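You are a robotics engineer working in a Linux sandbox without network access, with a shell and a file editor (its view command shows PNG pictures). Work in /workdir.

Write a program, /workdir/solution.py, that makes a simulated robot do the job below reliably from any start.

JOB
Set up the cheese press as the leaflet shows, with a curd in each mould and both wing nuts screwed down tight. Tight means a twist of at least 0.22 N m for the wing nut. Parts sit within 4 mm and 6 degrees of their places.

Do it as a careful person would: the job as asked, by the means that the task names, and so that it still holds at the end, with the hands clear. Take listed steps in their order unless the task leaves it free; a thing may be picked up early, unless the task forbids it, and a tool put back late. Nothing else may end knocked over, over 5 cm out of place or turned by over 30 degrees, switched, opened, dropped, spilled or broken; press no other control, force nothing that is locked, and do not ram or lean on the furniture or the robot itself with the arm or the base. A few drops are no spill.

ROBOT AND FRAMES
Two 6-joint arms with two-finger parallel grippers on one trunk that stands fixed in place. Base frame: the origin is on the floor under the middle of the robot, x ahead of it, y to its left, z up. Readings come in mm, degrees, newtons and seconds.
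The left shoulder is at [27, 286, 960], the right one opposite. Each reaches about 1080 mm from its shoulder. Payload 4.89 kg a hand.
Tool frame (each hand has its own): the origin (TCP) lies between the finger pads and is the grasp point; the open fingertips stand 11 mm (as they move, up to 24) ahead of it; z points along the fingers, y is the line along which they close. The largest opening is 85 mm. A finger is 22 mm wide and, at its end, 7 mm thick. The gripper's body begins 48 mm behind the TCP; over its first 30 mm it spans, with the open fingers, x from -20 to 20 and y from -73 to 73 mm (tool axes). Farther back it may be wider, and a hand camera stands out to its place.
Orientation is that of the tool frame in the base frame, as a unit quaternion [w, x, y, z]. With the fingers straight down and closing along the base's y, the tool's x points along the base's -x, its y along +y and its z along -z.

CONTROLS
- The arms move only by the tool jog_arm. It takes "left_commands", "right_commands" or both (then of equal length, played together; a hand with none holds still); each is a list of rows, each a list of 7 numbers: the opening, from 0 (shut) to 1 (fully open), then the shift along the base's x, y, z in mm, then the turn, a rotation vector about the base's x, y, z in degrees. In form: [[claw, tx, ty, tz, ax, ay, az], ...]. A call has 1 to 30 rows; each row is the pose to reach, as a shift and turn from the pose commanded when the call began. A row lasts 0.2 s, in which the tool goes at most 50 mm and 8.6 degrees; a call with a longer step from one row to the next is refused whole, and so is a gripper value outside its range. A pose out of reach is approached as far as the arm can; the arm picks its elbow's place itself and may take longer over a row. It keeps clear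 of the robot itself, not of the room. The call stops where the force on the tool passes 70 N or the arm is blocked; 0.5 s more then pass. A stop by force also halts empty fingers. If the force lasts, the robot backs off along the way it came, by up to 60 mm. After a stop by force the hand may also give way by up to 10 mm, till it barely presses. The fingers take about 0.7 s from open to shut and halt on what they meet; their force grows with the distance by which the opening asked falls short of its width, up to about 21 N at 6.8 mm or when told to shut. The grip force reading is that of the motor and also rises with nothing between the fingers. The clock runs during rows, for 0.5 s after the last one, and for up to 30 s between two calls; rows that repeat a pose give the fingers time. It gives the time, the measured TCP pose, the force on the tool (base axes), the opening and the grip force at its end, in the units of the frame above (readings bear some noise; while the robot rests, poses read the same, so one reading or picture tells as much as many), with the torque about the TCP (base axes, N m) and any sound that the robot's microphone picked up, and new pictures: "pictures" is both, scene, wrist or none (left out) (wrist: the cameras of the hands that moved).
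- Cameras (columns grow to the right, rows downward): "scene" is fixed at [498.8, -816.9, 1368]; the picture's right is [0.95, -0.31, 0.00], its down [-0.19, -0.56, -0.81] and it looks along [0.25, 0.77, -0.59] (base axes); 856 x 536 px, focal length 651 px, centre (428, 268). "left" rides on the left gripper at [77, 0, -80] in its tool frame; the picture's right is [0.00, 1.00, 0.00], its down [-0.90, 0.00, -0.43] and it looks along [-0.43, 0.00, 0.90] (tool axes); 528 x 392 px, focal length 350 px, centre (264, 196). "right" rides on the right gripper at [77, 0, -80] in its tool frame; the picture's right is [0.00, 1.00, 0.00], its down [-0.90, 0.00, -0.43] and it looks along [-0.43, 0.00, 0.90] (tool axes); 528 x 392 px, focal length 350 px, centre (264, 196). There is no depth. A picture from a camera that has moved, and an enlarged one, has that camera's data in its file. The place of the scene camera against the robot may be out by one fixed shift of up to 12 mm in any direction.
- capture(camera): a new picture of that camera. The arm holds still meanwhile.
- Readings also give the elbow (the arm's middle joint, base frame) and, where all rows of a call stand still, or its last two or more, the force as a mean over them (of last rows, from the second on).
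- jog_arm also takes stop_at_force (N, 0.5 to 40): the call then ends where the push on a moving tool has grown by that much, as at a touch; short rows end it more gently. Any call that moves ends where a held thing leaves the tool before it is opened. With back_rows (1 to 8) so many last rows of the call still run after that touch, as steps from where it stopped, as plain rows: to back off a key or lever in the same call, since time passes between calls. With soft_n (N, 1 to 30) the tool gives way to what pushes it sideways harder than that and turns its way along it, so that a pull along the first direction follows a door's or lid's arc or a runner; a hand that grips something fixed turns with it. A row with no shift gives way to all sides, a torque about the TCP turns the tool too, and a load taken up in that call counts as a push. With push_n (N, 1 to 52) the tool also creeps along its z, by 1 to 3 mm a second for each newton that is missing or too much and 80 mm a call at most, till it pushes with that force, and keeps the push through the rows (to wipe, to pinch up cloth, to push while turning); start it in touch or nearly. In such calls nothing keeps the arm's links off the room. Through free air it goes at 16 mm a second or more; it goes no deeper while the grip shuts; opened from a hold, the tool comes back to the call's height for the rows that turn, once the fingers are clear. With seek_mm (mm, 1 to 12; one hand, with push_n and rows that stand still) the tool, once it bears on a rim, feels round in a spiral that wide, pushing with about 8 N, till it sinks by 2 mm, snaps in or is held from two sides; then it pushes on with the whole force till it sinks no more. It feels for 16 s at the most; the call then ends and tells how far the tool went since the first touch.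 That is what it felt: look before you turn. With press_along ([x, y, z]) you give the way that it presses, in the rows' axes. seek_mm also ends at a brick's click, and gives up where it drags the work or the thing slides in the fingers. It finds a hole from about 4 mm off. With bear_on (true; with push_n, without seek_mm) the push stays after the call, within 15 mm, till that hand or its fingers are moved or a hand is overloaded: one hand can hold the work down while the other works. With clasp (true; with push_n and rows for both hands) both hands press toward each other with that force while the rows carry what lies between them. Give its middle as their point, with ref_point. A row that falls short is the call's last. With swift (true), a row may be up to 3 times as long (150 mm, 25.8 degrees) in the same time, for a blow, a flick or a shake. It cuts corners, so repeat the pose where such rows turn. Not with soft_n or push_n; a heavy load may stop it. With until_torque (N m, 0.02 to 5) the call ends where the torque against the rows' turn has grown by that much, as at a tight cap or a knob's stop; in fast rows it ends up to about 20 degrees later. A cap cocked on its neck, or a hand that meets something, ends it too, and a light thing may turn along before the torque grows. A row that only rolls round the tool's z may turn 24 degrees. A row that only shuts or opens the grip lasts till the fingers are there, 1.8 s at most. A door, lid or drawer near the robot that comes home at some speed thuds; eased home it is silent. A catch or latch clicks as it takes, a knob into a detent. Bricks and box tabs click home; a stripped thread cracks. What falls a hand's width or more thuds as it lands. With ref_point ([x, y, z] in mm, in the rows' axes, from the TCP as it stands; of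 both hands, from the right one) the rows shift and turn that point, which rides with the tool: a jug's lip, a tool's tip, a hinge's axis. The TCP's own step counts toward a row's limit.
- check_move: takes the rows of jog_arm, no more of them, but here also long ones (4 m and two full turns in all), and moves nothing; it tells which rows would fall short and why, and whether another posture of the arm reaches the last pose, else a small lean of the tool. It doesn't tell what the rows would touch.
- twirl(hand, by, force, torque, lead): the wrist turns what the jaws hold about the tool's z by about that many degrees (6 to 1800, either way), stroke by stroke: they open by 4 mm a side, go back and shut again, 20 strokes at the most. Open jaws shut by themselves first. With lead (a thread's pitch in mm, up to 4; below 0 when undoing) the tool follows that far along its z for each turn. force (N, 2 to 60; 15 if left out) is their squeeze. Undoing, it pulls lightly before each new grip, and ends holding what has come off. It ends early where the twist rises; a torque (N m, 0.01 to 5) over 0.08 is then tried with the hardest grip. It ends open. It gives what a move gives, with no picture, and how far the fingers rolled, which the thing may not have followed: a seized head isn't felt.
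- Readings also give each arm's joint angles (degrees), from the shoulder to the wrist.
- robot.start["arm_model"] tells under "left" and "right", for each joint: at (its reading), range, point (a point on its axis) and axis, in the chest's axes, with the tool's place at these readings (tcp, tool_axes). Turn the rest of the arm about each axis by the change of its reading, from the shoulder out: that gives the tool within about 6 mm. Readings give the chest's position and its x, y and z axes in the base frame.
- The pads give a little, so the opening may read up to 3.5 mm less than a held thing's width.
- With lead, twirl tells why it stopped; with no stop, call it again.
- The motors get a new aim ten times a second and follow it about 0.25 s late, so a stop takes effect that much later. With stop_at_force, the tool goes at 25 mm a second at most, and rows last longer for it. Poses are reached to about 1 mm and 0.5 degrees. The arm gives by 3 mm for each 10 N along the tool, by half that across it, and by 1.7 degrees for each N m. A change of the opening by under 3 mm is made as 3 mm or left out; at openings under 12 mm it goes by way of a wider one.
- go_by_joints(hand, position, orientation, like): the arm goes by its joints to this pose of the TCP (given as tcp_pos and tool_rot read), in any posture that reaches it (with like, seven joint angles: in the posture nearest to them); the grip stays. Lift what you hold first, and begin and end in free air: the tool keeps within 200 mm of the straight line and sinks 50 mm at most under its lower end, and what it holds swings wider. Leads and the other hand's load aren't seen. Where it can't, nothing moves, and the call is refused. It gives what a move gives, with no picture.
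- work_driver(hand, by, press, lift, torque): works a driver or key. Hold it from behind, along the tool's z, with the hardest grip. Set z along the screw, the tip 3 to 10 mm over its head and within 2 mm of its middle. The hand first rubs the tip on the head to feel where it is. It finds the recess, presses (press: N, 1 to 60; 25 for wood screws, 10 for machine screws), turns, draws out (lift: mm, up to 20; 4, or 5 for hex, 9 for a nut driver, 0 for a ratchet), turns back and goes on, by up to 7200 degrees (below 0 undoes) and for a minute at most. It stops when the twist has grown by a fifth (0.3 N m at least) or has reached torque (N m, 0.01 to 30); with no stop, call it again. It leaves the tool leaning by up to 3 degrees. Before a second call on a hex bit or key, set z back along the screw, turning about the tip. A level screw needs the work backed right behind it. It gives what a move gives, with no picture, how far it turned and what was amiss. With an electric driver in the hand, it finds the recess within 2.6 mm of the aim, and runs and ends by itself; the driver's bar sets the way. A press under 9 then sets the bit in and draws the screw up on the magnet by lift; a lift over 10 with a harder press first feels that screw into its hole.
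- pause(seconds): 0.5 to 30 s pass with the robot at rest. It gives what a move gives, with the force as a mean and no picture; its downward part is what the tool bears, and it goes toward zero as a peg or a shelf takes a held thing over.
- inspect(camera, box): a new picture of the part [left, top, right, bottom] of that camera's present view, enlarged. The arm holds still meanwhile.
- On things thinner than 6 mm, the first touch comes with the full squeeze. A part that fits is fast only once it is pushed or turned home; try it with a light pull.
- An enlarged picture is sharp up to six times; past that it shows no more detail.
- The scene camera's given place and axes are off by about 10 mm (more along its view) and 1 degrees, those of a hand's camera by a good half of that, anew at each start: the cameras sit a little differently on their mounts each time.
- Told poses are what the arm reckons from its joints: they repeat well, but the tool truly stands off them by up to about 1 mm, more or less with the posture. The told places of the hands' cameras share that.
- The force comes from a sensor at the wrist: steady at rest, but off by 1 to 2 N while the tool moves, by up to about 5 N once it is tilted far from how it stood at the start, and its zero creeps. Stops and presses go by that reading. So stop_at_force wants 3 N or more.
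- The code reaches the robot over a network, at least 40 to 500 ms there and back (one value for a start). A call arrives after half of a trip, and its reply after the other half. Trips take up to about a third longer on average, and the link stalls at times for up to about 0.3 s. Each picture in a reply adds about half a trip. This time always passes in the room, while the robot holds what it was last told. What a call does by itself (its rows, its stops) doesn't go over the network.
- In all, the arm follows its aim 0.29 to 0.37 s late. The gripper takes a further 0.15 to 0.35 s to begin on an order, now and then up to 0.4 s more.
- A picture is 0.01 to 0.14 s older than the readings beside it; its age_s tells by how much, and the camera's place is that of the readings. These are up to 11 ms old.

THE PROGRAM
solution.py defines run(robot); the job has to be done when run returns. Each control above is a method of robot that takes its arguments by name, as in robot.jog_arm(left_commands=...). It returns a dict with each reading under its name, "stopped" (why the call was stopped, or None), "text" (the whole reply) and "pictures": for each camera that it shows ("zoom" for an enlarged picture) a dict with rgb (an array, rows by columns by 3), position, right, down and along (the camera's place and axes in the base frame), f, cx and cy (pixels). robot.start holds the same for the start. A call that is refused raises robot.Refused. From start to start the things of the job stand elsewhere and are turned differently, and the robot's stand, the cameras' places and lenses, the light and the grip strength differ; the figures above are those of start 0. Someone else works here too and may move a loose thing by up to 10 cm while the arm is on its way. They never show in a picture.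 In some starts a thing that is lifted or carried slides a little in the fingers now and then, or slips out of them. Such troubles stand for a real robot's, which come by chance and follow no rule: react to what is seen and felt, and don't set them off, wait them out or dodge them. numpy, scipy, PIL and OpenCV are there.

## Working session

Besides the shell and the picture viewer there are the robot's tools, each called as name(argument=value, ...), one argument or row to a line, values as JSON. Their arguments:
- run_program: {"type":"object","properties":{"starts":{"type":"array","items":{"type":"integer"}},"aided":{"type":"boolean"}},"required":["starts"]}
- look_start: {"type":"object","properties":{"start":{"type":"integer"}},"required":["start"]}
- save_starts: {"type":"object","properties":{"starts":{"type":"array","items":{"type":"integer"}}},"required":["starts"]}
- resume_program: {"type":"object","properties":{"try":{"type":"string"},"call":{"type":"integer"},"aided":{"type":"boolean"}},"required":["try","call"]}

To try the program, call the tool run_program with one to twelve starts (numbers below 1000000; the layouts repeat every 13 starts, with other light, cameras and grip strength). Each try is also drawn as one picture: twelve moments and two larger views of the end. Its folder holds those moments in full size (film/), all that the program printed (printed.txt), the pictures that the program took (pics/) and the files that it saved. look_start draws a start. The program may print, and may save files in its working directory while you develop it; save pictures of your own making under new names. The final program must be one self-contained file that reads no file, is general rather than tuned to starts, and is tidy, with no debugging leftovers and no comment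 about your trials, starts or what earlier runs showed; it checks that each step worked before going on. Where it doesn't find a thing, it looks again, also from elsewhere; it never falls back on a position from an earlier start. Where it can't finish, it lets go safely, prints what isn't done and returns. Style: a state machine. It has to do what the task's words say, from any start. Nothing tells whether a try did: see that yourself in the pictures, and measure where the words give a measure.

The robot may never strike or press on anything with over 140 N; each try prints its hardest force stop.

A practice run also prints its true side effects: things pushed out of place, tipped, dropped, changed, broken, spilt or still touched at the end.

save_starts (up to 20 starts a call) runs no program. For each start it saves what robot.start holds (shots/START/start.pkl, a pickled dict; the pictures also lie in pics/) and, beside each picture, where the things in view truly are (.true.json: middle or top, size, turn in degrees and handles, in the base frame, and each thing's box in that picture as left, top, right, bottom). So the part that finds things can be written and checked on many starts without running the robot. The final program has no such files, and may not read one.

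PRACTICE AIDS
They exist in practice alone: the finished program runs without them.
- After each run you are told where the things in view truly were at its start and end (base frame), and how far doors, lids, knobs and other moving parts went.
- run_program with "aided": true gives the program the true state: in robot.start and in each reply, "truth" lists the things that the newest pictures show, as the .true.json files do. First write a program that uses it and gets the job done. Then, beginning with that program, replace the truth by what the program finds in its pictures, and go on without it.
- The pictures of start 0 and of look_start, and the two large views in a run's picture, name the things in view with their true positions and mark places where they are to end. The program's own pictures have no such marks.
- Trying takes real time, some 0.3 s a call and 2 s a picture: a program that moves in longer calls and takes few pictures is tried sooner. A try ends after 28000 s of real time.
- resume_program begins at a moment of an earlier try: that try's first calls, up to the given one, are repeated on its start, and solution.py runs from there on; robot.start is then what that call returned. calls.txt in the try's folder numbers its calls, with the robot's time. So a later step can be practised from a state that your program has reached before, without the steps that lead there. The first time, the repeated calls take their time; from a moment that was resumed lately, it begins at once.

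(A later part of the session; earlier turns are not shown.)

```bash
cd /workdir/dev; sed -n 252,296p h_job.py; cat g_arm.py; cat f_plan.py
```

```text
        reserved = [] if self.site is None else Thing(BASE, self.site).solids()
        return free_spots(self.scene, arms, self.thing, reserved)

    def plan_grasp(self):
        """The best grasp that takes the thing to its place or, failing that, to a better one on the board."""
        options = [grasp for arm in self.arms for grasp in grasps(self.scene, arm, self.thing)]
        for grasp in options:
            grasp.cost += 1.5 * grasp.arm.parked + 1.5 * self.failed.count((self.thing.kind, grasp.family))
        options.sort(key=lambda grasp: grasp.cost)
        spots = {arm: self.spots([arm]) for arm in self.arms}
        for placing in (self.final_placing, lambda g: best_setting_down(self.scene, g, self.thing, spots[g.arm])):
            best, least = None, np.inf
            for grasp in options:
                cost, grasp.release = placing(grasp) if grasp.cost < least else (np.inf, None)
                if grasp.cost + cost < least:
                    best, least = grasp, grasp.cost + cost
            if best:
                return best
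        raise Trouble(f"no way to take the {self.thing.kind.name}")

    def take(self):
        """Grips the thing, after a last look at it, and lifts it."""
        self.handlings += 1
        thing, grasp = self.thing, self.plan_grasp()
        arm, before = grasp.arm, Thing(thing.kind, thing.place)
        self.travel(arm, backed(grasp.tool, BACK_OFF), grasp.opening)
        view = arm.zoom(apply(thing.place, thing.kind.hull))
        now = self.scene.refit(thing, [view])
        if now.score < 0.35:
            return self.lose_track
        if np.linalg.norm(now.middle - before.middle) > 4:
            thing.place = now.place
            return self.locate
        self.views = [old for old in self.views if old.camera is arm.camera] + [view]
        self.scene.measure(thing, self.views)
        if thing.kind.turned(before.place, thing.place) > 4:
            return self.take
        tool = shifted(grasp.tool, (thing.middle - before.middle) * (1, 1, not grasp.at_ground))
        if not self.grip(grasp, tool):
            print(f"The fingers did not get the {thing.kind.name}.")
            self.failed.append((thing.kind, grasp.family))
            arm.set_fingers(grasp.opening)
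            arm.move(backed(arm.tool, BACK_OFF))
            self.mishaps += 1
            return self.locate if self.mishaps < 2 else self.lose_track


# ---------------------------------------------------------------- an arm

FULL_OPENING = 85.0


class Arm:
    """One arm with its gripper and camera."""

    def __init__(self, robot, side):
        self.robot, self.side, self.sign = robot, side, 1 if side == "left" else -1
        self.kinematics, self.camera = Kinematics(robot.start, side), Camera()
        self.home = hand_pose(self.kinematics.root + (360, self.sign * 10, 130))
        self.asked = FULL_OPENING
        self.lens = robot.start["pictures"][side]
        self.note(robot.start)

    def note(self, reply):
        w, x, y, z = reply[self.side + "_tool_rot"]
        self.tool = pose(Rotation.from_quat([x, y, z, w]).as_matrix(), reply[self.side + "_tcp_pos"])
        self.width = reply[self.side + "_width"]
        self.force, self.torque = np.array(reply[self.side + "_ft_force"]), np.array(reply[self.side + "_wrist_torque"])

    def facing(self, points):
        """Upright tool poses at the points, with the wrist in the middle of its range."""
        return hand_pose(points, heading(points - self.kinematics.root))

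    def play(self, poses, **options):
        """Moves through the poses. Returns why that ended early, or None."""
        for first in range(0, len(poses), 30):
            part = poses[first:first + 30]
            rows = np.c_[np.full(len(part), self.asked / FULL_OPENING), part[:, :3, 3] - self.tool[:3, 3],
                         turn_vector(part[:, :3, :3] @ self.tool[:3, :3].T)]
            reply = self.robot.jog_arm(**{self.side + "_commands": rows.round(3).tolist()}, **options)
            self.note(reply)
            if reply["stopped"]:
                return reply["stopped"]
        return None

    @property
    def parked(self):
        return self.miss(self.home) < 20

    def miss(self, goal):
        """How far the tool is from a pose, a degree counting as 2 mm."""
        return np.linalg.norm(np.r_[goal[:3, 3] - self.tool[:3, 3], 2 * turn_vector(goal[:3, :3] @ self.tool[:3, :3].T)])

    def follow(self, poses):
        """Moves through free air and makes sure that the tool arrives."""
        goal = poses[-1]
        stopped = self.play(np.concatenate([poses, goal[None]]))
        if not stopped and self.miss(goal) > 2.5:
            stopped = self.play(self.kinematics.between(self.tool, goal, 10))
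        if stopped or self.miss(goal) > 8:
            raise Trouble(f"the {self.side} hand did not arrive ({stopped})")

    def move(self, goal, step=15.0):
        self.follow(self.kinematics.between(self.tool, goal, step))

    def feel(self, goal, force, slow=5.0):
        """Moves straight to goal, the last stretch slowly, until it meets that force. Returns the way left, or None."""
        way = goal[:3, 3] - self.tool[:3, 3]
        near = shifted(goal, -unit(way) * min(slow, np.linalg.norm(way)))
        poses = np.concatenate([self.kinematics.between(self.tool, near, 4.5), self.kinematics.between(near, goal, 1.2)])
        if self.play(poses, stop_at_force=force):
            return float((goal[:3, 3] - self.tool[:3, 3]) @ unit(way))
        return None

    def wrist_roll(self, tool=None):
        return float(self.kinematics.solve(self.tool if tool is None else tool)[1])

    def roll(self, angle, rate, sink=0.0, **options):
        """Turns the upright hand about its own axis, clockwise from above, sinking as it goes."""
        count = int(np.ceil(abs(angle) / rate))
        share = np.arange(1, count + 1)[:, None] / max(count, 1)
        return self.play(shifted(self.tool @ pose(turn(share * angle * Z)), -share * sink * Z), **options) if count else None

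    def set_fingers(self, opening):
        self.asked = float(np.clip(opening, 0, FULL_OPENING))
        self.play(self.tool[None])

    def look(self):
        return View(self.robot.capture(camera=self.side)["pictures"][self.side], self.camera, self.width)

    def zoom(self, points, border=12.0):
        """An enlarged picture that holds the points."""
        local = apply(inverse(self.tool @ MOUNT @ self.camera.fix), points)
        depth, middle = np.maximum(local[:, 2:], 20), np.array([self.lens["cx"], self.lens["cy"]])
        pixels, pad = middle + self.lens["f"] * local[:, :2] / depth, self.lens["f"] * border / depth
        low, high = np.clip((pixels - pad).min(0), 0, 2 * middle - 60), np.clip((pixels + pad).max(0), 60, 2 * middle)
        box = np.r_[low, np.maximum(high, low + 40)]
        reply = self.robot.inspect(camera=self.side, box=[int(round(v)) for v in box])
        return View(reply["pictures"]["zoom"], self.camera, self.width)


# ---------------------------------------------------------------- planning

LINK_RADIUS = 68.0
BACK_OFF = 45.0
ROUTE_MARGIN = 20.0
TALLEST_PART = 75.0


class Trouble(Exception):
    """A step did not work out."""


def lean_of(tools):
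    return 180 - tilt(tools)


def backed(tools, by):
    return shifted(tools, -by * tools[..., :3, 2])


def clearance(arm, tools, balls, solids):
    """For each tool pose, the least gap between the solids and the balls and links that ride with it, up to 40."""
    centres = np.concatenate([apply(tools, balls[:, :3]), arm.kinematics.solve(tools)[2]], axis=1)
    radii = np.r_[balls[:, 3], np.full(centres.shape[1] - len(balls), LINK_RADIUS)]
    out = np.full(len(tools), 40.0)
    for solid in solids:
        near = solid.distance(tools[:, :3, 3])[:, None] - np.linalg.norm(centres[:1] - tools[0, :3, 3], axis=2) - radii
        some = near.min(0) < 40
        if some.any():
            out = np.minimum(out, np.min(solid.distance(centres[:, some]) - radii[some], axis=1))
    return out


def rate(arm, tools, others, balls, solids):
    """What it costs to have the hand at each of the tools, inf where it can't be there or at the poses in others."""
    spare = np.min([arm.kinematics.spare(t) for t in [tools] + others], axis=0)
    gap = np.where(spare > 4, 40.0, -1.0)
    for poses in [tools] + others:
        left = gap > 0
        if left.any():
            gap[left] = np.minimum(gap[left], clearance(arm, poses[left], balls, solids))
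    return np.where(gap > 0, np.maximum(30 - spare, 0) / 15 + np.maximum(6 - gap, 0) / 6, np.inf)


class Grasp:
    """One way to take a thing: the tool pose, the thing's pose in the tool frame, and the fingers' openings."""

    def __init__(self, arm, tool, held, width, opening, cost, family):
        self.arm, self.tool, self.held, self.as_taken = arm, tool, held, held
        self.width, self.opening, self.cost, self.family = width, opening, cost, family
        self.at_ground, self.release = family[0] == "wing tips", None

    @property
    def holds(self):
        return self.arm.width > max(self.width - 6, 3)

    @property
    def balls(self):
        return hand_balls(self.opening, self.width)


def pinch_options(thing, pinch):
    """Tool poses for a pinch, also a little askew, with the held poses, costs and family of each, and the width."""
    spin, option, askew = grid(range(len(thing.kind.spins)), range(len(pinch.tools)), (0, -6, 6, -12, 12)).T
    option = option.astype(int)
    local = thing.kind.spins[spin.astype(int)] @ pinch.tools[option]
    point = pose(position=apply(inverse(pinch.tools[option]), pinch.point))
    tools = thing.place @ local @ point @ pose(turn(askew[:, None] * X)) @ inverse(point)
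    costs = pinch.costs[option] + np.abs(askew) / 3 + np.abs(tools[:, 2, 1]) * 3
    return tools, inverse(local), costs, option, pinch.width


def wing_tip_options(scene, nut):
    """The same for a fallen nut, whose wing tip is on the ground: the jaws shut level, with their tips just over it."""
    upper_face = 1.6 * np.sign(nut.place[2, 1])
    tips = apply(nut.place, [(x, upper_face, z) for x in (-WING_SPAN / 2, WING_SPAN / 2) for z in (16.5, 20)])
    width = np.linalg.norm((tips[2] - tips[0])[:2]) + 0.5
    side, lean, aside = grid((-90, 90), np.arange(-40, 41, 10), np.arange(-9, 10, 1.5)).T
    tools = hand_pose(apply(nut.place, (0, 0, 18)), heading(nut.place[:3, 0]) + side)
    tools = tools @ pose(turn(lean[:, None] * Y)) @ pose(position=aside[:, None] * X - pad_tip(width) * Z)
    balls = hand_balls(width)
    lowest = np.min(apply(tools, balls[:, :3])[..., 2] - balls[:, 3], axis=1)
    tools = shifted(tools, (scene.ground(tips).max() + 0.2 - lowest)[:, None] * Z)
    on_pad = apply(inverse(tools), tips)
    margin = np.minimum(pad_tip(width) - on_pad[..., 2], 10.5 - np.abs(on_pad[..., 0])).min(1)
    costs = np.where(margin > 0.8, 3 * np.maximum(2.5 - margin, 0) + np.abs(aside) / 10, np.inf)
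    return tools, inverse(tools) @ nut.place, costs, lean + 4 * side, width


def grasps(scene, arm, thing):
    """The cheapest feasible grasp of each family; grasps of one family hold the thing alike."""
    batches = {number: pinch_options(thing, pinch) for number, pinch in enumerate(thing.kind.pinches)}
    if thing.kind is NUT and tilt(thing.place) > 45:
        batches["wing tips"] = wing_tip_options(scene, thing)
    others, own, best = scene.obstacles([thing]), thing.solids(), {}
    for name, (tools, helds, costs, families, width) in batches.items():
        likely = (lean_of(tools) < 66) & (np.abs(tools[:, 2, 1]) < 0.55) & np.isfinite(costs)
        tools, helds, costs, families = tools[likely], helds[likely], costs[likely], families[likely]
        for room, extra in ((7.0, 0.0), (3.5, 1.5)) if likely.any() else ():
            opening = width + 2 * room
            balls, way_in = hand_balls(opening, width), [backed(tools, d) for d in (15, 30, BACK_OFF)]
            ways = way_in + [shifted(tools, 40 * Z), shifted(way_in[2], 50 * Z)]
            total = costs + extra + lean_of(tools) / 25 + rate(arm, tools, ways, balls, others)
            for k in np.argsort(total)[:np.isfinite(total).sum()]:
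                family = name, families[k]
                if family not in best or total[k] < best[family].cost:
                    if clearance(arm, tools[k:k + 1], balls, own)[0] > 0:
                        best[family] = Grasp(arm, tools[k], helds[k], width, opening, total[k], family)
    return list(best.values())


def best_placing(scene, grasp, thing, goals, costs=0.0, rise=25.0, floor=-np.inf, most_lean=66.0):
    """The cheapest of the goals for a held thing, as cost and tool pose; the fingertips stay above floor."""
    tools = goals @ inverse(grasp.held)
    lowest = apply(tools, grasp.balls[:, :3])[..., 2].min(1)
    tools = shifted(tools, np.outer(np.maximum(floor - lowest, 0), Z))
    likely = lean_of(tools) < most_lean
    if not likely.any():
        return np.inf, None
    tools, costs = tools[likely], np.broadcast_to(costs, len(goals))[likely]
    ways = [shifted(tools, h * Z) for h in (rise / 2, rise + 5)] + [backed(tools, d) for d in (20, BACK_OFF)]
    total = costs + lean_of(tools) / 20 + rate(grasp.arm, tools, ways, grasp.balls, scene.obstacles([thing]))
    return total.min(), tools[np.argmin(total)]


def free_spots(scene, arms, thing, reserved):
    """A few places on the board with room round them, with their costs."""
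    kind = thing.kind
    xs, ys = (np.arange(-half, half + 1, 15.0) for half in BOARD_HALF - min(kind.radius, 40) - 12)
    spots = apply(scene.board.place, grid(xs, ys, [BOARD_THICKNESS]))
    room = np.min([solid.distance(spots + h * Z) for h in (5, 25)
                   for solid in scene.solids([thing]) + scene.board.solids() + reserved], axis=0) - kind.radius
    reach = np.min([arm.kinematics.spare(arm.facing(spots + 100 * Z)) for arm in arms], axis=0)
    costs = np.maximum(70 - room, 0) / 15 + np.linalg.norm(spots - thing.middle, axis=1) / 150 + np.maximum(60 - reach, 0) / 20
    costs[(room < 12) | (reach < 0)] = np.inf
    chosen = []
    while len(chosen) < 6 and np.isfinite(costs.min()):
        chosen.append((spots[np.argmin(costs)], costs.min()))
        costs[np.linalg.norm(spots - chosen[-1][0], axis=1) < 40] = np.inf
    return chosen


def best_setting_down(scene, grasp, thing, spots):
    """Where to put a held thing on the board: upright or nearly so if that can be done, else lying."""
    kind, closing = thing.kind, unit(grasp.held[1, :3] * (1, 1, 0))
    steepest = 32 if kind is NUT else 24 if kind.lying else 8
    pitches = [(pitch * closing, abs(pitch) / 8) for pitch in range(-steepest, steepest + 1, 8)]
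    if kind.lying and not grasp.at_ground:
        pitches += [(pitch * (closing if kind.round else X), 12.0) for pitch in (-90, 90)]
    goals, costs = [], []
    for pitch, pitch_cost in pitches:
        rotations = turn(np.arange(0.0, 360, 20)[:, None] * Z) @ turn(pitch)
        lift = -np.min(kind.hull @ rotations[0, 2])
        for spot, spot_cost in spots:
            goals.append(pose(rotations, spot + lift * Z - (rotations @ kind.middle) * (1, 1, 0)))
            top_away = rotations[:, :, 2] @ unit(spot - grasp.arm.kinematics.root)
            costs.append(spot_cost + pitch_cost + (1 - top_away if kind is NUT else top_away))
    if not goals:
        return np.inf, None
    return best_placing(scene, grasp, thing, np.concatenate(goals), np.concatenate(costs))


def room_for_turning(arm, points):
    """Solids that take in an arm whose upright hand turns right round at each of the points."""
    at = lambda point, solid: solid.moved(pose(position=point))
    hands = [at(point, rod(*size)) for point in points for size in ((70, -40, 300), (130, 30, 150))]
    return hands + [at(point, rod(90, -90, 90)) for point in arm.kinematics.solve(arm.facing(points))[2].reshape(-1, 3)]


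def pressing_pose(scene, arm, keep_out):
    """A tool pose with the shut fingers just over a spot of the base that they can bear on, or None."""
    base, balls = scene.all(BASE)[0], hand_balls(0)
    x, y, yaw, way, lean = grid((-95, -50, 0, 50, 95), (-52, 52), np.arange(0, 360, 45), np.arange(0, 360, 30), (25, 40, 55)).T
    spots = apply(base.place, np.c_[x, y, np.full(len(x), BASE_TOP)])
    tools = backed(hand_pose(spots, yaw, lean[:, None] * bearing(way)), pad_tip(0))
    tools = shifted(tools, (spots[:, 2] + 6 - np.min(apply(tools, balls[:, :3])[..., 2] - balls[:, 3], axis=1))[:, None] * Z)
    ways = [backed(tools, BACK_OFF), shifted(backed(tools, BACK_OFF), 50 * Z)]
    costs = rate(arm, tools, ways, balls, scene.obstacles()) + lean / 50 + np.abs(x) / 100
    costs[~within(scene.board.place, BOARD_HALF - 5, spots)] = np.inf
    left = np.isfinite(costs)
    if left.any():
        gaps = clearance(arm, tools[left], balls, keep_out)
        costs[left] += np.where(gaps > 0, (40 - gaps) / 20, np.inf)
    return tools[np.argmin(costs)] if np.isfinite(costs.min()) else None


def route(scene, arm, goal, balls, leave_out=(), step=35.0):
    """Tool poses that lead to goal: up, across no higher than what lies on the way demands, and down."""
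    line = np.concatenate([arm.tool[None], arm.kinematics.between(arm.tool, goal, 15)])
    lifts = np.arange(0.0, max(scene.table + 400 - line[:, 2, 3].min(), 60), 15)
    ladder = shifted(np.repeat(line[:, None], len(lifts), 1), lifts[:, None] * Z).reshape(-1, 4, 4)
    for _ in range(3):
        short = np.maximum(3 + arm.kinematics.overreach(ladder), 0)
        ladder = shifted(ladder, -short[:, None] * unit((ladder[:, :3, 3] - arm.kinematics.root) * (1, 1, 0)))
    gaps = clearance(arm, ladder, balls, scene.obstacles(leave_out)).reshape(len(line), -1)
    ladder = ladder.reshape(len(line), -1, 4, 4)
    under_way = np.minimum(apart(line, line[0]), apart(line, goal)) > 60
    lowest = np.min(apply(ladder[under_way], balls[:, :3])[..., 2] - balls[:, 3], axis=-1)
    gaps[under_way] = np.minimum(gaps[under_way], lowest - scene.table - TALLEST_PART + ROUTE_MARGIN)
    tight = gaps < np.minimum(ROUTE_MARGIN, gaps[:, -1:] - 0.1)
    if gaps[:, -1].min() < 8:
        raise Trouble("no way to get the hand there")
    needed = np.where(tight.any(1), len(lifts) - np.argmax(tight[:, ::-1], axis=1), 0)
    heights = ndimage.maximum_filter1d(np.where(needed > 0, line[:, 2, 3] + lifts[needed], 0), 5, mode="nearest")
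    heights = np.minimum(np.maximum.accumulate(heights), np.maximum.accumulate(heights[::-1])[::-1])
    for k in np.r_[1:len(line), len(line) - 2:-1:-1]:
        heights[k] = max(heights[k], heights[max(k - 1, 0):k + 2].max() - 20)
    rungs = np.clip(np.ceil((heights - line[:, 2, 3] - 0.01) / 15), 0, len(lifts) - 1).astype(int)
    legs = [np.concatenate([line[:1], ladder[0, :rungs[0] + 1]]), ladder[np.arange(len(line)), rungs],
            np.concatenate([ladder[-1, rungs[-1]::-1], goal[None]])]
    rows = [thinned(arm, leg, step) for leg in legs if len(leg) > 2 or np.ptp(leg, axis=0).max() > 1e-6]
    return np.concatenate([np.concatenate([leg, leg[-1:]]) for leg in rows])[:-1]


def thinned(arm, poses, step):
    """The same way in rows that the arm accepts: short steps are merged where it runs straight, long ones split."""
    rows, last = [], poses[0]
    for k in range(1, len(poses)):
        ahead = poses[min(k + 1, len(poses) - 1)]
        legs = poses[k, :3, 3] - last[:3, 3], ahead[:3, 3] - poses[k, :3, 3]
        swing = np.linalg.norm(turn_vector(ahead[:3, :3] @ last[:3, :3].T))
        bends = np.linalg.norm(legs[0]) + np.linalg.norm(legs[1]) > np.linalg.norm(sum(legs)) + 2
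        if k == len(poses) - 1 or np.linalg.norm(sum(legs)) > step or swing > 7.5 or bends:
            rows.append(arm.kinematics.between(last, poses[k], step, 8.0))
            last = poses[k]
    return np.concatenate(rows)


def viewpoint(scene, arm, target, distance, unlike=()):
    """A tool pose from which the camera sees the target, from another side than the directions in unlike."""
    yaw, lean, extra = grid(np.arange(0, 360, 20), (0, 10, 20, 30), (0, 50, 100)).T
    outward = unit((target - arm.kinematics.root) * (1, 1, 0))
    tools = hand_pose((0, 0, 0), yaw, lean[:, None] * np.cross(outward, Z))
    sight = tools[:, :3, :3] @ MOUNT[:3, 2]
    tools = shifted(tools, target - apply(tools, MOUNT[:3, 3]) - (distance + extra[:, None]) * sight)
    balls = hand_balls(85) + (0, 0, 0, 15)
    swing = np.abs(arm.kinematics.solve(tools)[1] - arm.kinematics.solve(arm.tool)[1])
    costs = rate(arm, tools, [], balls, scene.obstacles()) + lean / 30 + extra / 50 + swing / 120
    for other in unlike:
        costs += np.maximum(45 - np.degrees(np.arccos(np.clip(sight @ other, -1, 1))), 0) / 6
    for k in np.argsort(costs)[:min(np.isfinite(costs).sum(), 30)]:
        front = target - 45 * sight[k]
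        costs[k] += 4 * hidden(front[None], apply(tools[k], MOUNT[:3, 3]), scene.solids(), 5.0)[0]
    return costs.min(), tools[np.argmin(costs)]


def base_sites(scene, post_arm, pocket_arm):
    """Poses for the base, its present one first, and for each the cost: inf where the arms can't work on it."""
    x, y, yaw = grid(np.arange(-160, 161, 10), np.arange(-120, 61, 10), np.arange(-60, 61, 15)).T
    places = scene.board.place @ pose(turn(yaw[:, None] * Z), np.c_[x, y, np.full(len(x), BOARD_THICKNESS)])
    base = scene.all(BASE)[0]
    places = np.concatenate([base.place[None], places])
    reach = lambda arm, x, z: np.min([arm.kinematics.spare(arm.facing(apply(places, (k * x, 0, z)))) for k in (-1, 1)], axis=0)
    posts, pockets = reach(post_arm, POST_X, POST_TOP + 50), reach(pocket_arm, POCKET_X, 150)
    corners = apply(inverse(scene.board.place) @ places, grid(BASE_HALF[0] * np.array([-1, 1]), BASE_HALF[1] * np.array([-1, 1]), [0]))
    overhang = np.maximum(np.abs(corners[..., :2]) - BOARD_HALF, 0).max((1, 2))
    costs = np.maximum(40 - posts, 0) / 10 + np.maximum(25 - pockets, 0) / 15 + overhang / 10 + apart(places, base.place) / 150
    return places, np.where((posts > 8) & (pockets > -25) & (overhang < 35), costs, np.inf)


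def gaps_to_base(places, points):
    """For each pose of the base, the least level gap between its slab and the points."""
    beyond = np.abs(apply(inverse(places), points)[..., :2]) - BASE_HALF
    return np.linalg.norm(np.maximum(beyond, 0), axis=2).min(1)
```

```bash
cd /workdir/dev; cat c_kind.py e_scene.py
```

```text
class Pinch:
    """A place where a thing can be gripped: the point between the pads, the width there, how far the fingertips may
    pass that point, the leans about the closing line, and the ways of that line as turns from the thing's y."""

    def __init__(self, point, width, depths, leans=(0,), turns=(0,), axis=Z, cost=0.0):
        self.point, self.width = np.array(point, float), width
        options = grid(depths, leans, turns)
        rotations = turn(options[:, 2:] * axis) @ turn(options[:, 1:2] * Y) @ DOWN
        self.tools = pose(rotations, self.point - (pad_tip(width) - options[:, :1]) * rotations[:, :, 2])
        self.costs = cost + (max(depths) - options[:, 0]) / 3


def both_ways(low, high):
    leans = np.arange(low, high + 1, 10.0)
    return np.unique(np.r_[leans, -leans])


class Kind:
    """What is known of one sort of thing: its looks, the ways it comes to rest, and where it can be gripped."""

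    def __init__(self, name, shape, colour, count=1, pinches=(), yaw_step=None, lying=(), tips=(), blur=2.5,
                 reversible=False):
        self.name, self.shape, self.colour, self.count, self.pinches = name, shape, colour, count, pinches
        self.yaw_step, self.lying, self.tips, self.blur, self.reversible = yaw_step, lying, tips, blur, reversible
        self.round = yaw_step is None
        self.spins = pose(turn(np.arange(0.0, 360, 15 if self.round else 180)[:, None] * Z))
        self.surface = np.vstack([solid.surface(max(5.0, solid.half.max() / 12)) for solid in shape.solids])
        convex = ConvexHull(self.surface)
        self.hull, self.faces = self.surface[convex.vertices], np.unique(convex.equations.round(4), axis=0)
        self.height = shape.points[:, 2].max()
        self.middle = np.array([0, 0, self.height / 2])
        self.radius = np.linalg.norm(shape.points[:, :2], axis=1).max()
        self.bar = name.endswith("bar")

    def turned(self, a, b):
        """The angle between two poses, as far as it shows."""
        vector = shortest_turn(a[:3, 2], b[:3, 2]) if self.round else turn_vector(b[:3, :3] @ a[:3, :3].T)
        return np.linalg.norm(vector)

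    def rests(self, outward):
        """The turns in which it may be found; at the board's edge it may also be tipped outward."""
        yaws = np.zeros(1) if self.round else np.arange(0.0, 180, self.yaw_step)
        upright = turn(yaws[:, None] * Z)
        out = [upright] + [turn(tip * np.cross(Z, side)) @ upright for tip in self.tips for side in outward]
        headings = turn(np.arange(0.0, 180 if self.reversible else 360, 15)[:, None] * Z)
        out += [headings @ turn(lean * X) @ turn(roll * Z) for lean, roll in self.lying]
        return np.concatenate(out)

    def balls(self, place):
        """Small balls that cover it at a place."""
        points = self.surface[np.unique(np.round(self.surface / max(8.0, self.radius / 9)), axis=0, return_index=True)[1]]
        return np.c_[apply(place, points), np.full(len(points), 2.0)]


PADS = pad_shape()
BOARD = Kind("board", board_shape(), "blue", yaw_step=2)
LEAFLET = Kind("leaflet", leaflet_shape(), "white", yaw_step=2, blur=5)
POST = Kind("post", post_shape(), "steel")
BASE = Kind("base", base_shape(), "wood", 1, [Pinch((POST_X, 0, 178), 8, [21], turns=(90, 270))], yaw_step=6, blur=5)
PAN = Kind("pan", pan_shape(), "white", 1,
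           [Pinch((0, 0, 9.5), 9.6, (4.5, 3, 1.5, 0, -2, -4.5), both_ways(0, 50), [90]), Pinch((0, 0, 9), 59, (6, 3), cost=3)],
           yaw_step=7.5, tips=(10, 20), blur=3)
MOULD = Kind("mould", mould_shape(), "white", 2,
             [Pinch((0, 0, 46), 51, [10], both_ways(0, 30)), Pinch((0, 0, 32), 51, [9], both_ways(40, 140))],
             lying=[(90, 0)], tips=[20], reversible=True)
CURD = Kind("curd", curd_shape(), "cream", 2,
            [Pinch((0, 0, 41), 42, [7], both_ways(0, 20)), Pinch((0, 0, 26), 42, [8], both_ways(30, 140))],
            lying=[(90, 0)], tips=[20], reversible=True)
FOLLOWER = Kind("follower", follower_shape(), "wood", 2,
                [Pinch((0, 0, 29), 22, (9, 6), both_ways(0, 90)), Pinch((0, 0, 6.5), 43, (5, 3), both_ways(50, 180), cost=2)],
                tips=(18, 30), blur=2)
WOODEN_BAR = Kind("wooden bar", bar_shape(36, 14), "wood", 1, [Pinch((-24, 0, 7), 36, (7, 4))], yaw_step=5, blur=4)
SPRING = Kind("spring", spring_shape(), "steel", 2,
              [Pinch((0, 0, 20), 19.4, (9, 5), both_ways(0, 30)), Pinch((0, 0, 16), 19.4, (6, 4, 2.5), both_ways(40, 140))],
              lying=[(90, 0)], blur=2, reversible=True)
RED_BAR = Kind("red bar", bar_shape(26, 12), "red", 1, [Pinch((-24, 0, 6), 26, (7, 4))], yaw_step=5, blur=4)
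NUT = Kind("wing nut", nut_shape(), "brass", 2,
           [Pinch((0, 0, 18), WING_SPAN, [10], both_ways(0, 20), [90]),
            Pinch((11, 0, 12), 24, (7, 5.5, 4), both_ways(0, 50), (90, -90), X, cost=2)],
           yaw_step=15, lying=[(90, 0), (90, -22), (90, 22), (120, 0)], blur=2)
PARTS = (RED_BAR, WOODEN_BAR, PAN, MOULD, CURD, NUT, SPRING, FOLLOWER)


class Thing:
    """One thing of the job and where it was last seen."""

    def __init__(self, kind, place, score=1.0, support=1.0):
        self.kind, self.place, self.score, self.support = kind, place, score, support

    @property
    def middle(self):
        return apply(self.place, self.kind.middle)

    def solids(self):
        return [solid.moved(self.place) for solid in self.kind.shape.solids]

    def covers(self, points):
        """Whether points lie over or under a thing that takes up that part of the table."""
        if self.kind is BASE:
            return np.zeros(len(points), bool)
        outline = ConvexHull(apply(self.place, self.kind.hull)[:, :2]).equations
        return np.all(points[:, :2] @ outline[:, :2].T + outline[:, 2] < 2, axis=1)

    def encloses(self, points):
        """Whether points lie in the thing's body; that of the base is its slab."""
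        if self.kind is BASE:
            return self.solids()[0].distance(points) < 0
        return np.all(apply(inverse(self.place), points) @ self.kind.faces[:, :3].T + self.kind.faces[:, 3] < 0, axis=1)


# ---------------------------------------------------------------- finding things

LEAST_SCORE = 0.42
NO_SHIFT = np.zeros((1, 3))
CLOSE_REACHES = (3.0, 2.0, 1.3, 0.8, 0.6)


def colour_vote(views, colour, points):
    """The share of the pictures that show the colour at each point, and how many show the point at all."""
    votes, seen = np.zeros((2, len(points)))
    for view in views:
        pixels = np.resize(view.project(points)[0], (len(points) // 500 + 1, 500, 2))
        free = sample(view.free(), pixels).ravel()[:len(points)]
        votes += free * sample(view.tint(colour), pixels).ravel()[:len(points)]
        seen += free
    return votes / np.maximum(seen, 1), seen


def rough_board(views, height):
    """The pose of the largest blue patch on a level at that height, its x along its length, or None."""
    xs, ys = np.arange(350.0, 1300, 4), np.arange(-750.0, 750, 4)
    blue = colour_vote(views, "blue", grid(xs, ys, [height]))[0].reshape(len(xs), len(ys)) > 0.5
    labels, count = ndimage.label(ndimage.binary_closing(ndimage.binary_opening(blue), iterations=12))
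    if not count:
        return None
    rows, columns = np.nonzero(labels == 1 + np.argmax(np.bincount(labels.ravel())[1:]))
    middle, size, angle = cv2.minAreaRect(np.float32(np.c_[xs[rows], ys[columns]]))
    if max(size) < BOARD_HALF[0]:
        return None
    return flat_pose(*middle, height - BOARD_THICKNESS, wrap(angle + 90 * (size[1] > size[0]) + 90, 180) - 90)


def best_match(shape, places, shifts, views, blur):
    """Of all shifts of all places, the pose at which the shape's edges match the pictures best."""
    scores = []
    for place in places:
        edges, seen = sum(view.edge_match(shape, place, shifts, blur) for view in views)
        scores.append(edges / (seen + 0.1))
    row, column = np.unravel_index(np.argmax(scores), np.shape(scores))
    return shifted(places[row], shifts[column])


def fits_in_hand(kind, view, held, width):
    """Two fits of a thing between the fingers: as it was taken, and as it may have slid or turned."""
    tool = view.tool
    forward = unit(np.cross(tool[:3, 1], -Z))
    axes = np.array([forward, tool[:3, 1], np.cross(forward, tool[:3, 1])]).T
    expected, pinch = tool @ held, apply(tool, (0, 0, pad_tip(width) - 7))
    places = [turned_about(expected, pitch * tool[:3, 1], pinch) for pitch in np.arange(-24, 25, 8)]
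    guess = best_match(kind.shape, places, grid(np.arange(-9, 10, 1.5), [0], np.arange(-6, 19, 1.5)) @ axes.T, [view], 1.2)
    loose = 5 if kind is NUT else 1.2
    return (fit(kind.shape, expected, [view], (0.4, 0.7, 1.5, loose, 2 * loose, loose), CLOSE_REACHES[1:], (), axes),
            fit(kind.shape, guess, [view], (2, 0.7, 4, loose, 6, loose), CLOSE_REACHES[1:], (), axes))


def within(place, half, points):
    """Whether points lie over the rectangle of these half sizes round a level pose."""
    x, y = points[..., 0] - place[0, 3], points[..., 1] - place[1, 3]
    return (np.abs(x * place[0, 0] + y * place[1, 0]) < half[0]) & (np.abs(x * place[0, 1] + y * place[1, 1]) < half[1])


class Scene:
    """The board, the leaflet and the loose things, as far as they are known. The board's y points away."""

    def __init__(self, board):
        self.board, self.things = Thing(BOARD, board), []

    @property
    def table(self):
        return self.board.place[2, 3]

    def all(self, kind):
        return [thing for thing in self.things if thing.kind is kind]

    def solids(self, leave_out=()):
        return [solid for thing in self.things if thing not in leave_out for solid in thing.solids()]

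    def obstacles(self, leave_out=()):
        """All that a hand has to keep clear of."""
        table = block((-2000, 2000), (-2000, 2000), (-500, 0))
        slab = block(BOARD_HALF[0] * np.array([-1, 1]), BOARD_HALF[1] * np.array([-1, 1]), (0, BOARD_THICKNESS))
        return [table.moved(self.board.place), slab.moved(self.board.place)] + self.board.solids() + self.solids(leave_out)

    def ground(self, points, leave_out=None):
        """The height of the table, the board or the base under each point."""
        heights = self.table + BOARD_THICKNESS * within(self.board.place, BOARD_HALF - 1, points)
        for base in self.all(BASE):
            if base is not leave_out:
                heights = np.where(within(base.place, BASE_HALF, points), base.place[2, 3] + BASE_TOP, heights)
        return heights

    def gap(self, kind, place, shifts=NO_SHIFT, leave_out=None):
        """How far a thing hovers over the ground, for each shift."""
        points = apply(place, kind.surface)
        points = points[points[:, 2] < points[:, 2].min() + BOARD_THICKNESS + 1]
        points = np.vstack([points[::1 + len(points) // 40], points[np.argmin(points[:, 2])]]) + shifts[:, None]
        return np.min(points[..., 2] - self.ground(points, leave_out), axis=1)

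    def level(self, thing, most=3.0):
        """A thing that is tipped by less than most is taken to stand level on the ground."""
        place = thing.place
        if 0.01 < tilt(place) < most:
            foot = apply(place, thing.kind.hull)
            place = turned_about(place, shortest_turn(place[:3, 2], Z), foot[np.argmin(foot[:, 2])])
            thing.place = shifted(place, (self.ground(place[:3, 3], thing) - place[2, 3]) * Z) if most > 3 else place

    def set_top_outward(self, thing):
        """Of a lying thing whose ends look alike, the top is the end away from the board that it tipped off."""
        if thing.kind.reversible and tilt(thing.place) > 60:
            across, axis = (apply(inverse(self.board.place), p)[:2] for p in (thing.middle, thing.middle + thing.place[:3, 2]))
            if np.max(np.abs(axis) - BOARD_HALF) < np.max(np.abs(across) - BOARD_HALF):
                thing.place = turned_about(thing.place, 180 * thing.place[:3, 0], thing.middle)

    def tiles(self, kind, views, size, margin):
        """The middles of those squares, up to margin beyond the board, where the pictures show the thing's colour."""
        xs, ys = (np.arange(-half, half, size) for half in BOARD_HALF + margin)
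        inner = (np.arange(8) + 0.5) * size / 8
        points = apply(self.board.place, (grid(xs, ys, [0])[:, None] + grid(inner, inner, [0])).reshape(-1, 3))
        points[:, 2] = self.ground(points) + min(kind.middle[2], BASE_TOP)
        votes, seen = colour_vote(views, kind.colour, points)
        tinted = (votes > 0.45) & (seen > 1.5)
        for thing in self.things:
            tinted &= ~thing.covers(points)
        return points.reshape(-1, 64, 3).mean(1)[tinted.reshape(-1, 64).any(1)]

    def guesses(self, kind, views, middle, size):
        """Scores and poses of the likeliest ways in which the thing may rest in one square."""
        pixels = [view.project(middle)[0] for view in views]
        order = np.argsort([np.linalg.norm((p - v.centre) / v.size) for p, v in zip(pixels, views)])
        views = [views[k] for k in order if sample(views[k].free(), [[pixels[k]]]) > 0.5][:4]
        inner = ((np.arange(12) + 0.5) / 12 - 0.5) * size
        level = grid(inner, inner, [0]) @ self.board.place[:3, :3].T
        on_board = apply(inverse(self.board.place), middle)[:2]
        at_edge = np.abs(np.abs(on_board) - BOARD_HALF) < kind.radius + size / 2
        out = []
        for rotation in kind.rests((np.sign(on_board)[:, None] * self.board.place[:3, :2].T)[at_edge]) if views else ():
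            place = pose(rotation, middle - rotation @ kind.middle)
            shifts = level - np.outer(self.gap(kind, place, level) - RAIL_HEIGHT * kind.bar, Z)
            place, shifts = shifted(place, shifts.mean(0)), shifts - shifts.mean(0)
            tint, seen = sum(view.colour_match(kind.shape, kind.colour, place, shifts) for view in views)
            tint /= seen + 2
            likely = tint > 0.4
            if likely.any():
                edges, seen = sum(view.edge_match(kind.shape, place, shifts[likely], kind.blur) for view in views)
                scores = tint[likely] * edges / np.maximum(seen + 0.3, 1.5)
                out.append((scores.max(), shifted(place, shifts[likely][np.argmax(scores)])))
        return sorted(out, key=lambda guess: -guess[0])[:4]

    def refine(self, kind, guess, views, reaches, slack, leave_out=(), axes=np.eye(3)):
        """The thing fitted from a guess, scored by how much of its outline and its colour the pictures show."""
        middle = apply(guess, kind.middle)
        views = [view for view in views if view.inside(view.project(middle)[0], -view.size[0] / 5)]
        blockers = self.solids(leave_out)
        result = fit(kind.shape, guess, views, slack, reaches, blockers, axes)
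        tint, seen = sum((view.colour_match(kind.shape, kind.colour, result.place, NO_SHIFT, blockers)[:, 0]
                          for view in views), np.zeros(2))
        sight = min(1.0, result.count / (0.3 * len(kind.shape.points)))
        support = result.support * min(1.0, result.count / 25)
        return Thing(kind, result.place, result.support * sight * np.sqrt(tint / (seen + 1)), support)

    def refit(self, thing, views, slack=None, spread=12.0):
        """A known thing fitted anew, from where it was and from the best match up to spread away."""
        kind, steps = thing.kind, np.linspace(-spread, spread, 17)
        if slack is None:
            slack = (6, 6, 0.7, 0.1, 0.1, 8) if tilt(thing.place) < 1 else (6, 6, 2, 5, 5, 8)
        turns = [0] if kind.round else np.arange(-90, 90, 9) if kind is NUT else np.arange(-4, 5) * kind.yaw_step * spread / 50
        places = [thing.place @ pose(turn(angle * Z)) for angle in turns]
        guess = best_match(kind.shape, places, grid(steps, steps, [0]), views, min(kind.blur, spread / 4 + 0.5))
        old, new = (self.refine(kind, place, views, CLOSE_REACHES, slack, [thing]) for place in (thing.place, guess))
        return new if new.score > 1.04 * old.score else old

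    def measure(self, thing, views, slack=None, spread=12.0):
        """Corrects the place of a known thing. Returns whether the pictures show it."""
        seen = self.refit(thing, views, slack, spread)
        if seen.score > LEAST_SCORE:
            thing.place = seen.place
        return seen.score > LEAST_SCORE

    def is_free(self, thing):
        """Whether the thing is clear of all others that are known."""
        inside = apply(thing.place, thing.kind.middle + 0.7 * (thing.kind.hull - thing.kind.middle))
        return all(np.mean(other.encloses(inside)) < 0.15 for other in self.things if other is not thing)

    def search(self, kind, views, wanted, margin):
        """Adds up to so many things of a kind that the pictures show and that are not yet known."""
        size = 20 * kind.blur
        tiles = self.tiles(kind, views, size, margin)
        guesses = sorted((g for tile in tiles for g in self.guesses(kind, views, tile, size)), key=lambda g: -g[0])
        tried, fits = [], []
        for score, place in guesses:
            guess = Thing(kind, place)
            if sum(np.linalg.norm(guess.middle - other) < 15 for other in tried) < 4 and self.is_free(guess):
                tried.append(guess.middle)
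                level = tilt(place) < 1
                fits.append(self.refine(kind, place, views, kind.blur * np.array([1.6, 1.2, 0.8, 0.6, 0.4]),
                                        (10, 10, 6, 0.1, 0.1, 15) if level else (10, 10, 4, 6, 6, 15)))
                fits[-1].score *= 1.0 if level else 0.95
                if len(fits) >= 4 + 4 * wanted:
                    break
        found = []
        for thing in sorted(fits, key=lambda t: -t.score):
            if len(found) < wanted and thing.score > LEAST_SCORE and self.is_free(thing):
                found.append(thing)
                self.things.append(thing)
        return found

    def settle(self, views):
        """Finds the base, and with it the cameras' mounts, the table's height, the board and the leaflet."""
        found = self.search(BASE, views, 1, 0)
        if not found:
            return False
        adjust(views, found, (5, 4, 3, 2, 1.5, 1))
        place = shifted(self.board.place, (found[0].place[2, 3] - BOARD_THICKNESS - self.table) * Z)
        self.board.place = fit(BOARD.shape, place, views, (20, 20, 0.01, 0.01, 0.01, 5), (12, 8, 5, 3, 2), self.solids()).place
        behind = self.board.place @ pose(position=(0, BOARD_HALF[1] + 140, 0))
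        shifts = grid(np.arange(-250, 251, 8), np.arange(-60, 150, 6), [0]) @ behind[:3, :3].T
        edges, seen = sum(view.edge_match(LEAFLET.shape, behind, shifts, LEAFLET.blur) for view in views)
        tint, skin = sum(view.colour_match(LEAFLET.shape, LEAFLET.colour, behind, shifts) for view in views)
        guess = shifted(behind, shifts[np.argmax(edges / (seen + 0.3) * tint / (skin + 2))])
        self.things.append(self.refine(LEAFLET, guess, views, (10, 8, 6, 4, 2), (20, 20, 0.01, 0.01, 0.01, 5)))
        return True
```

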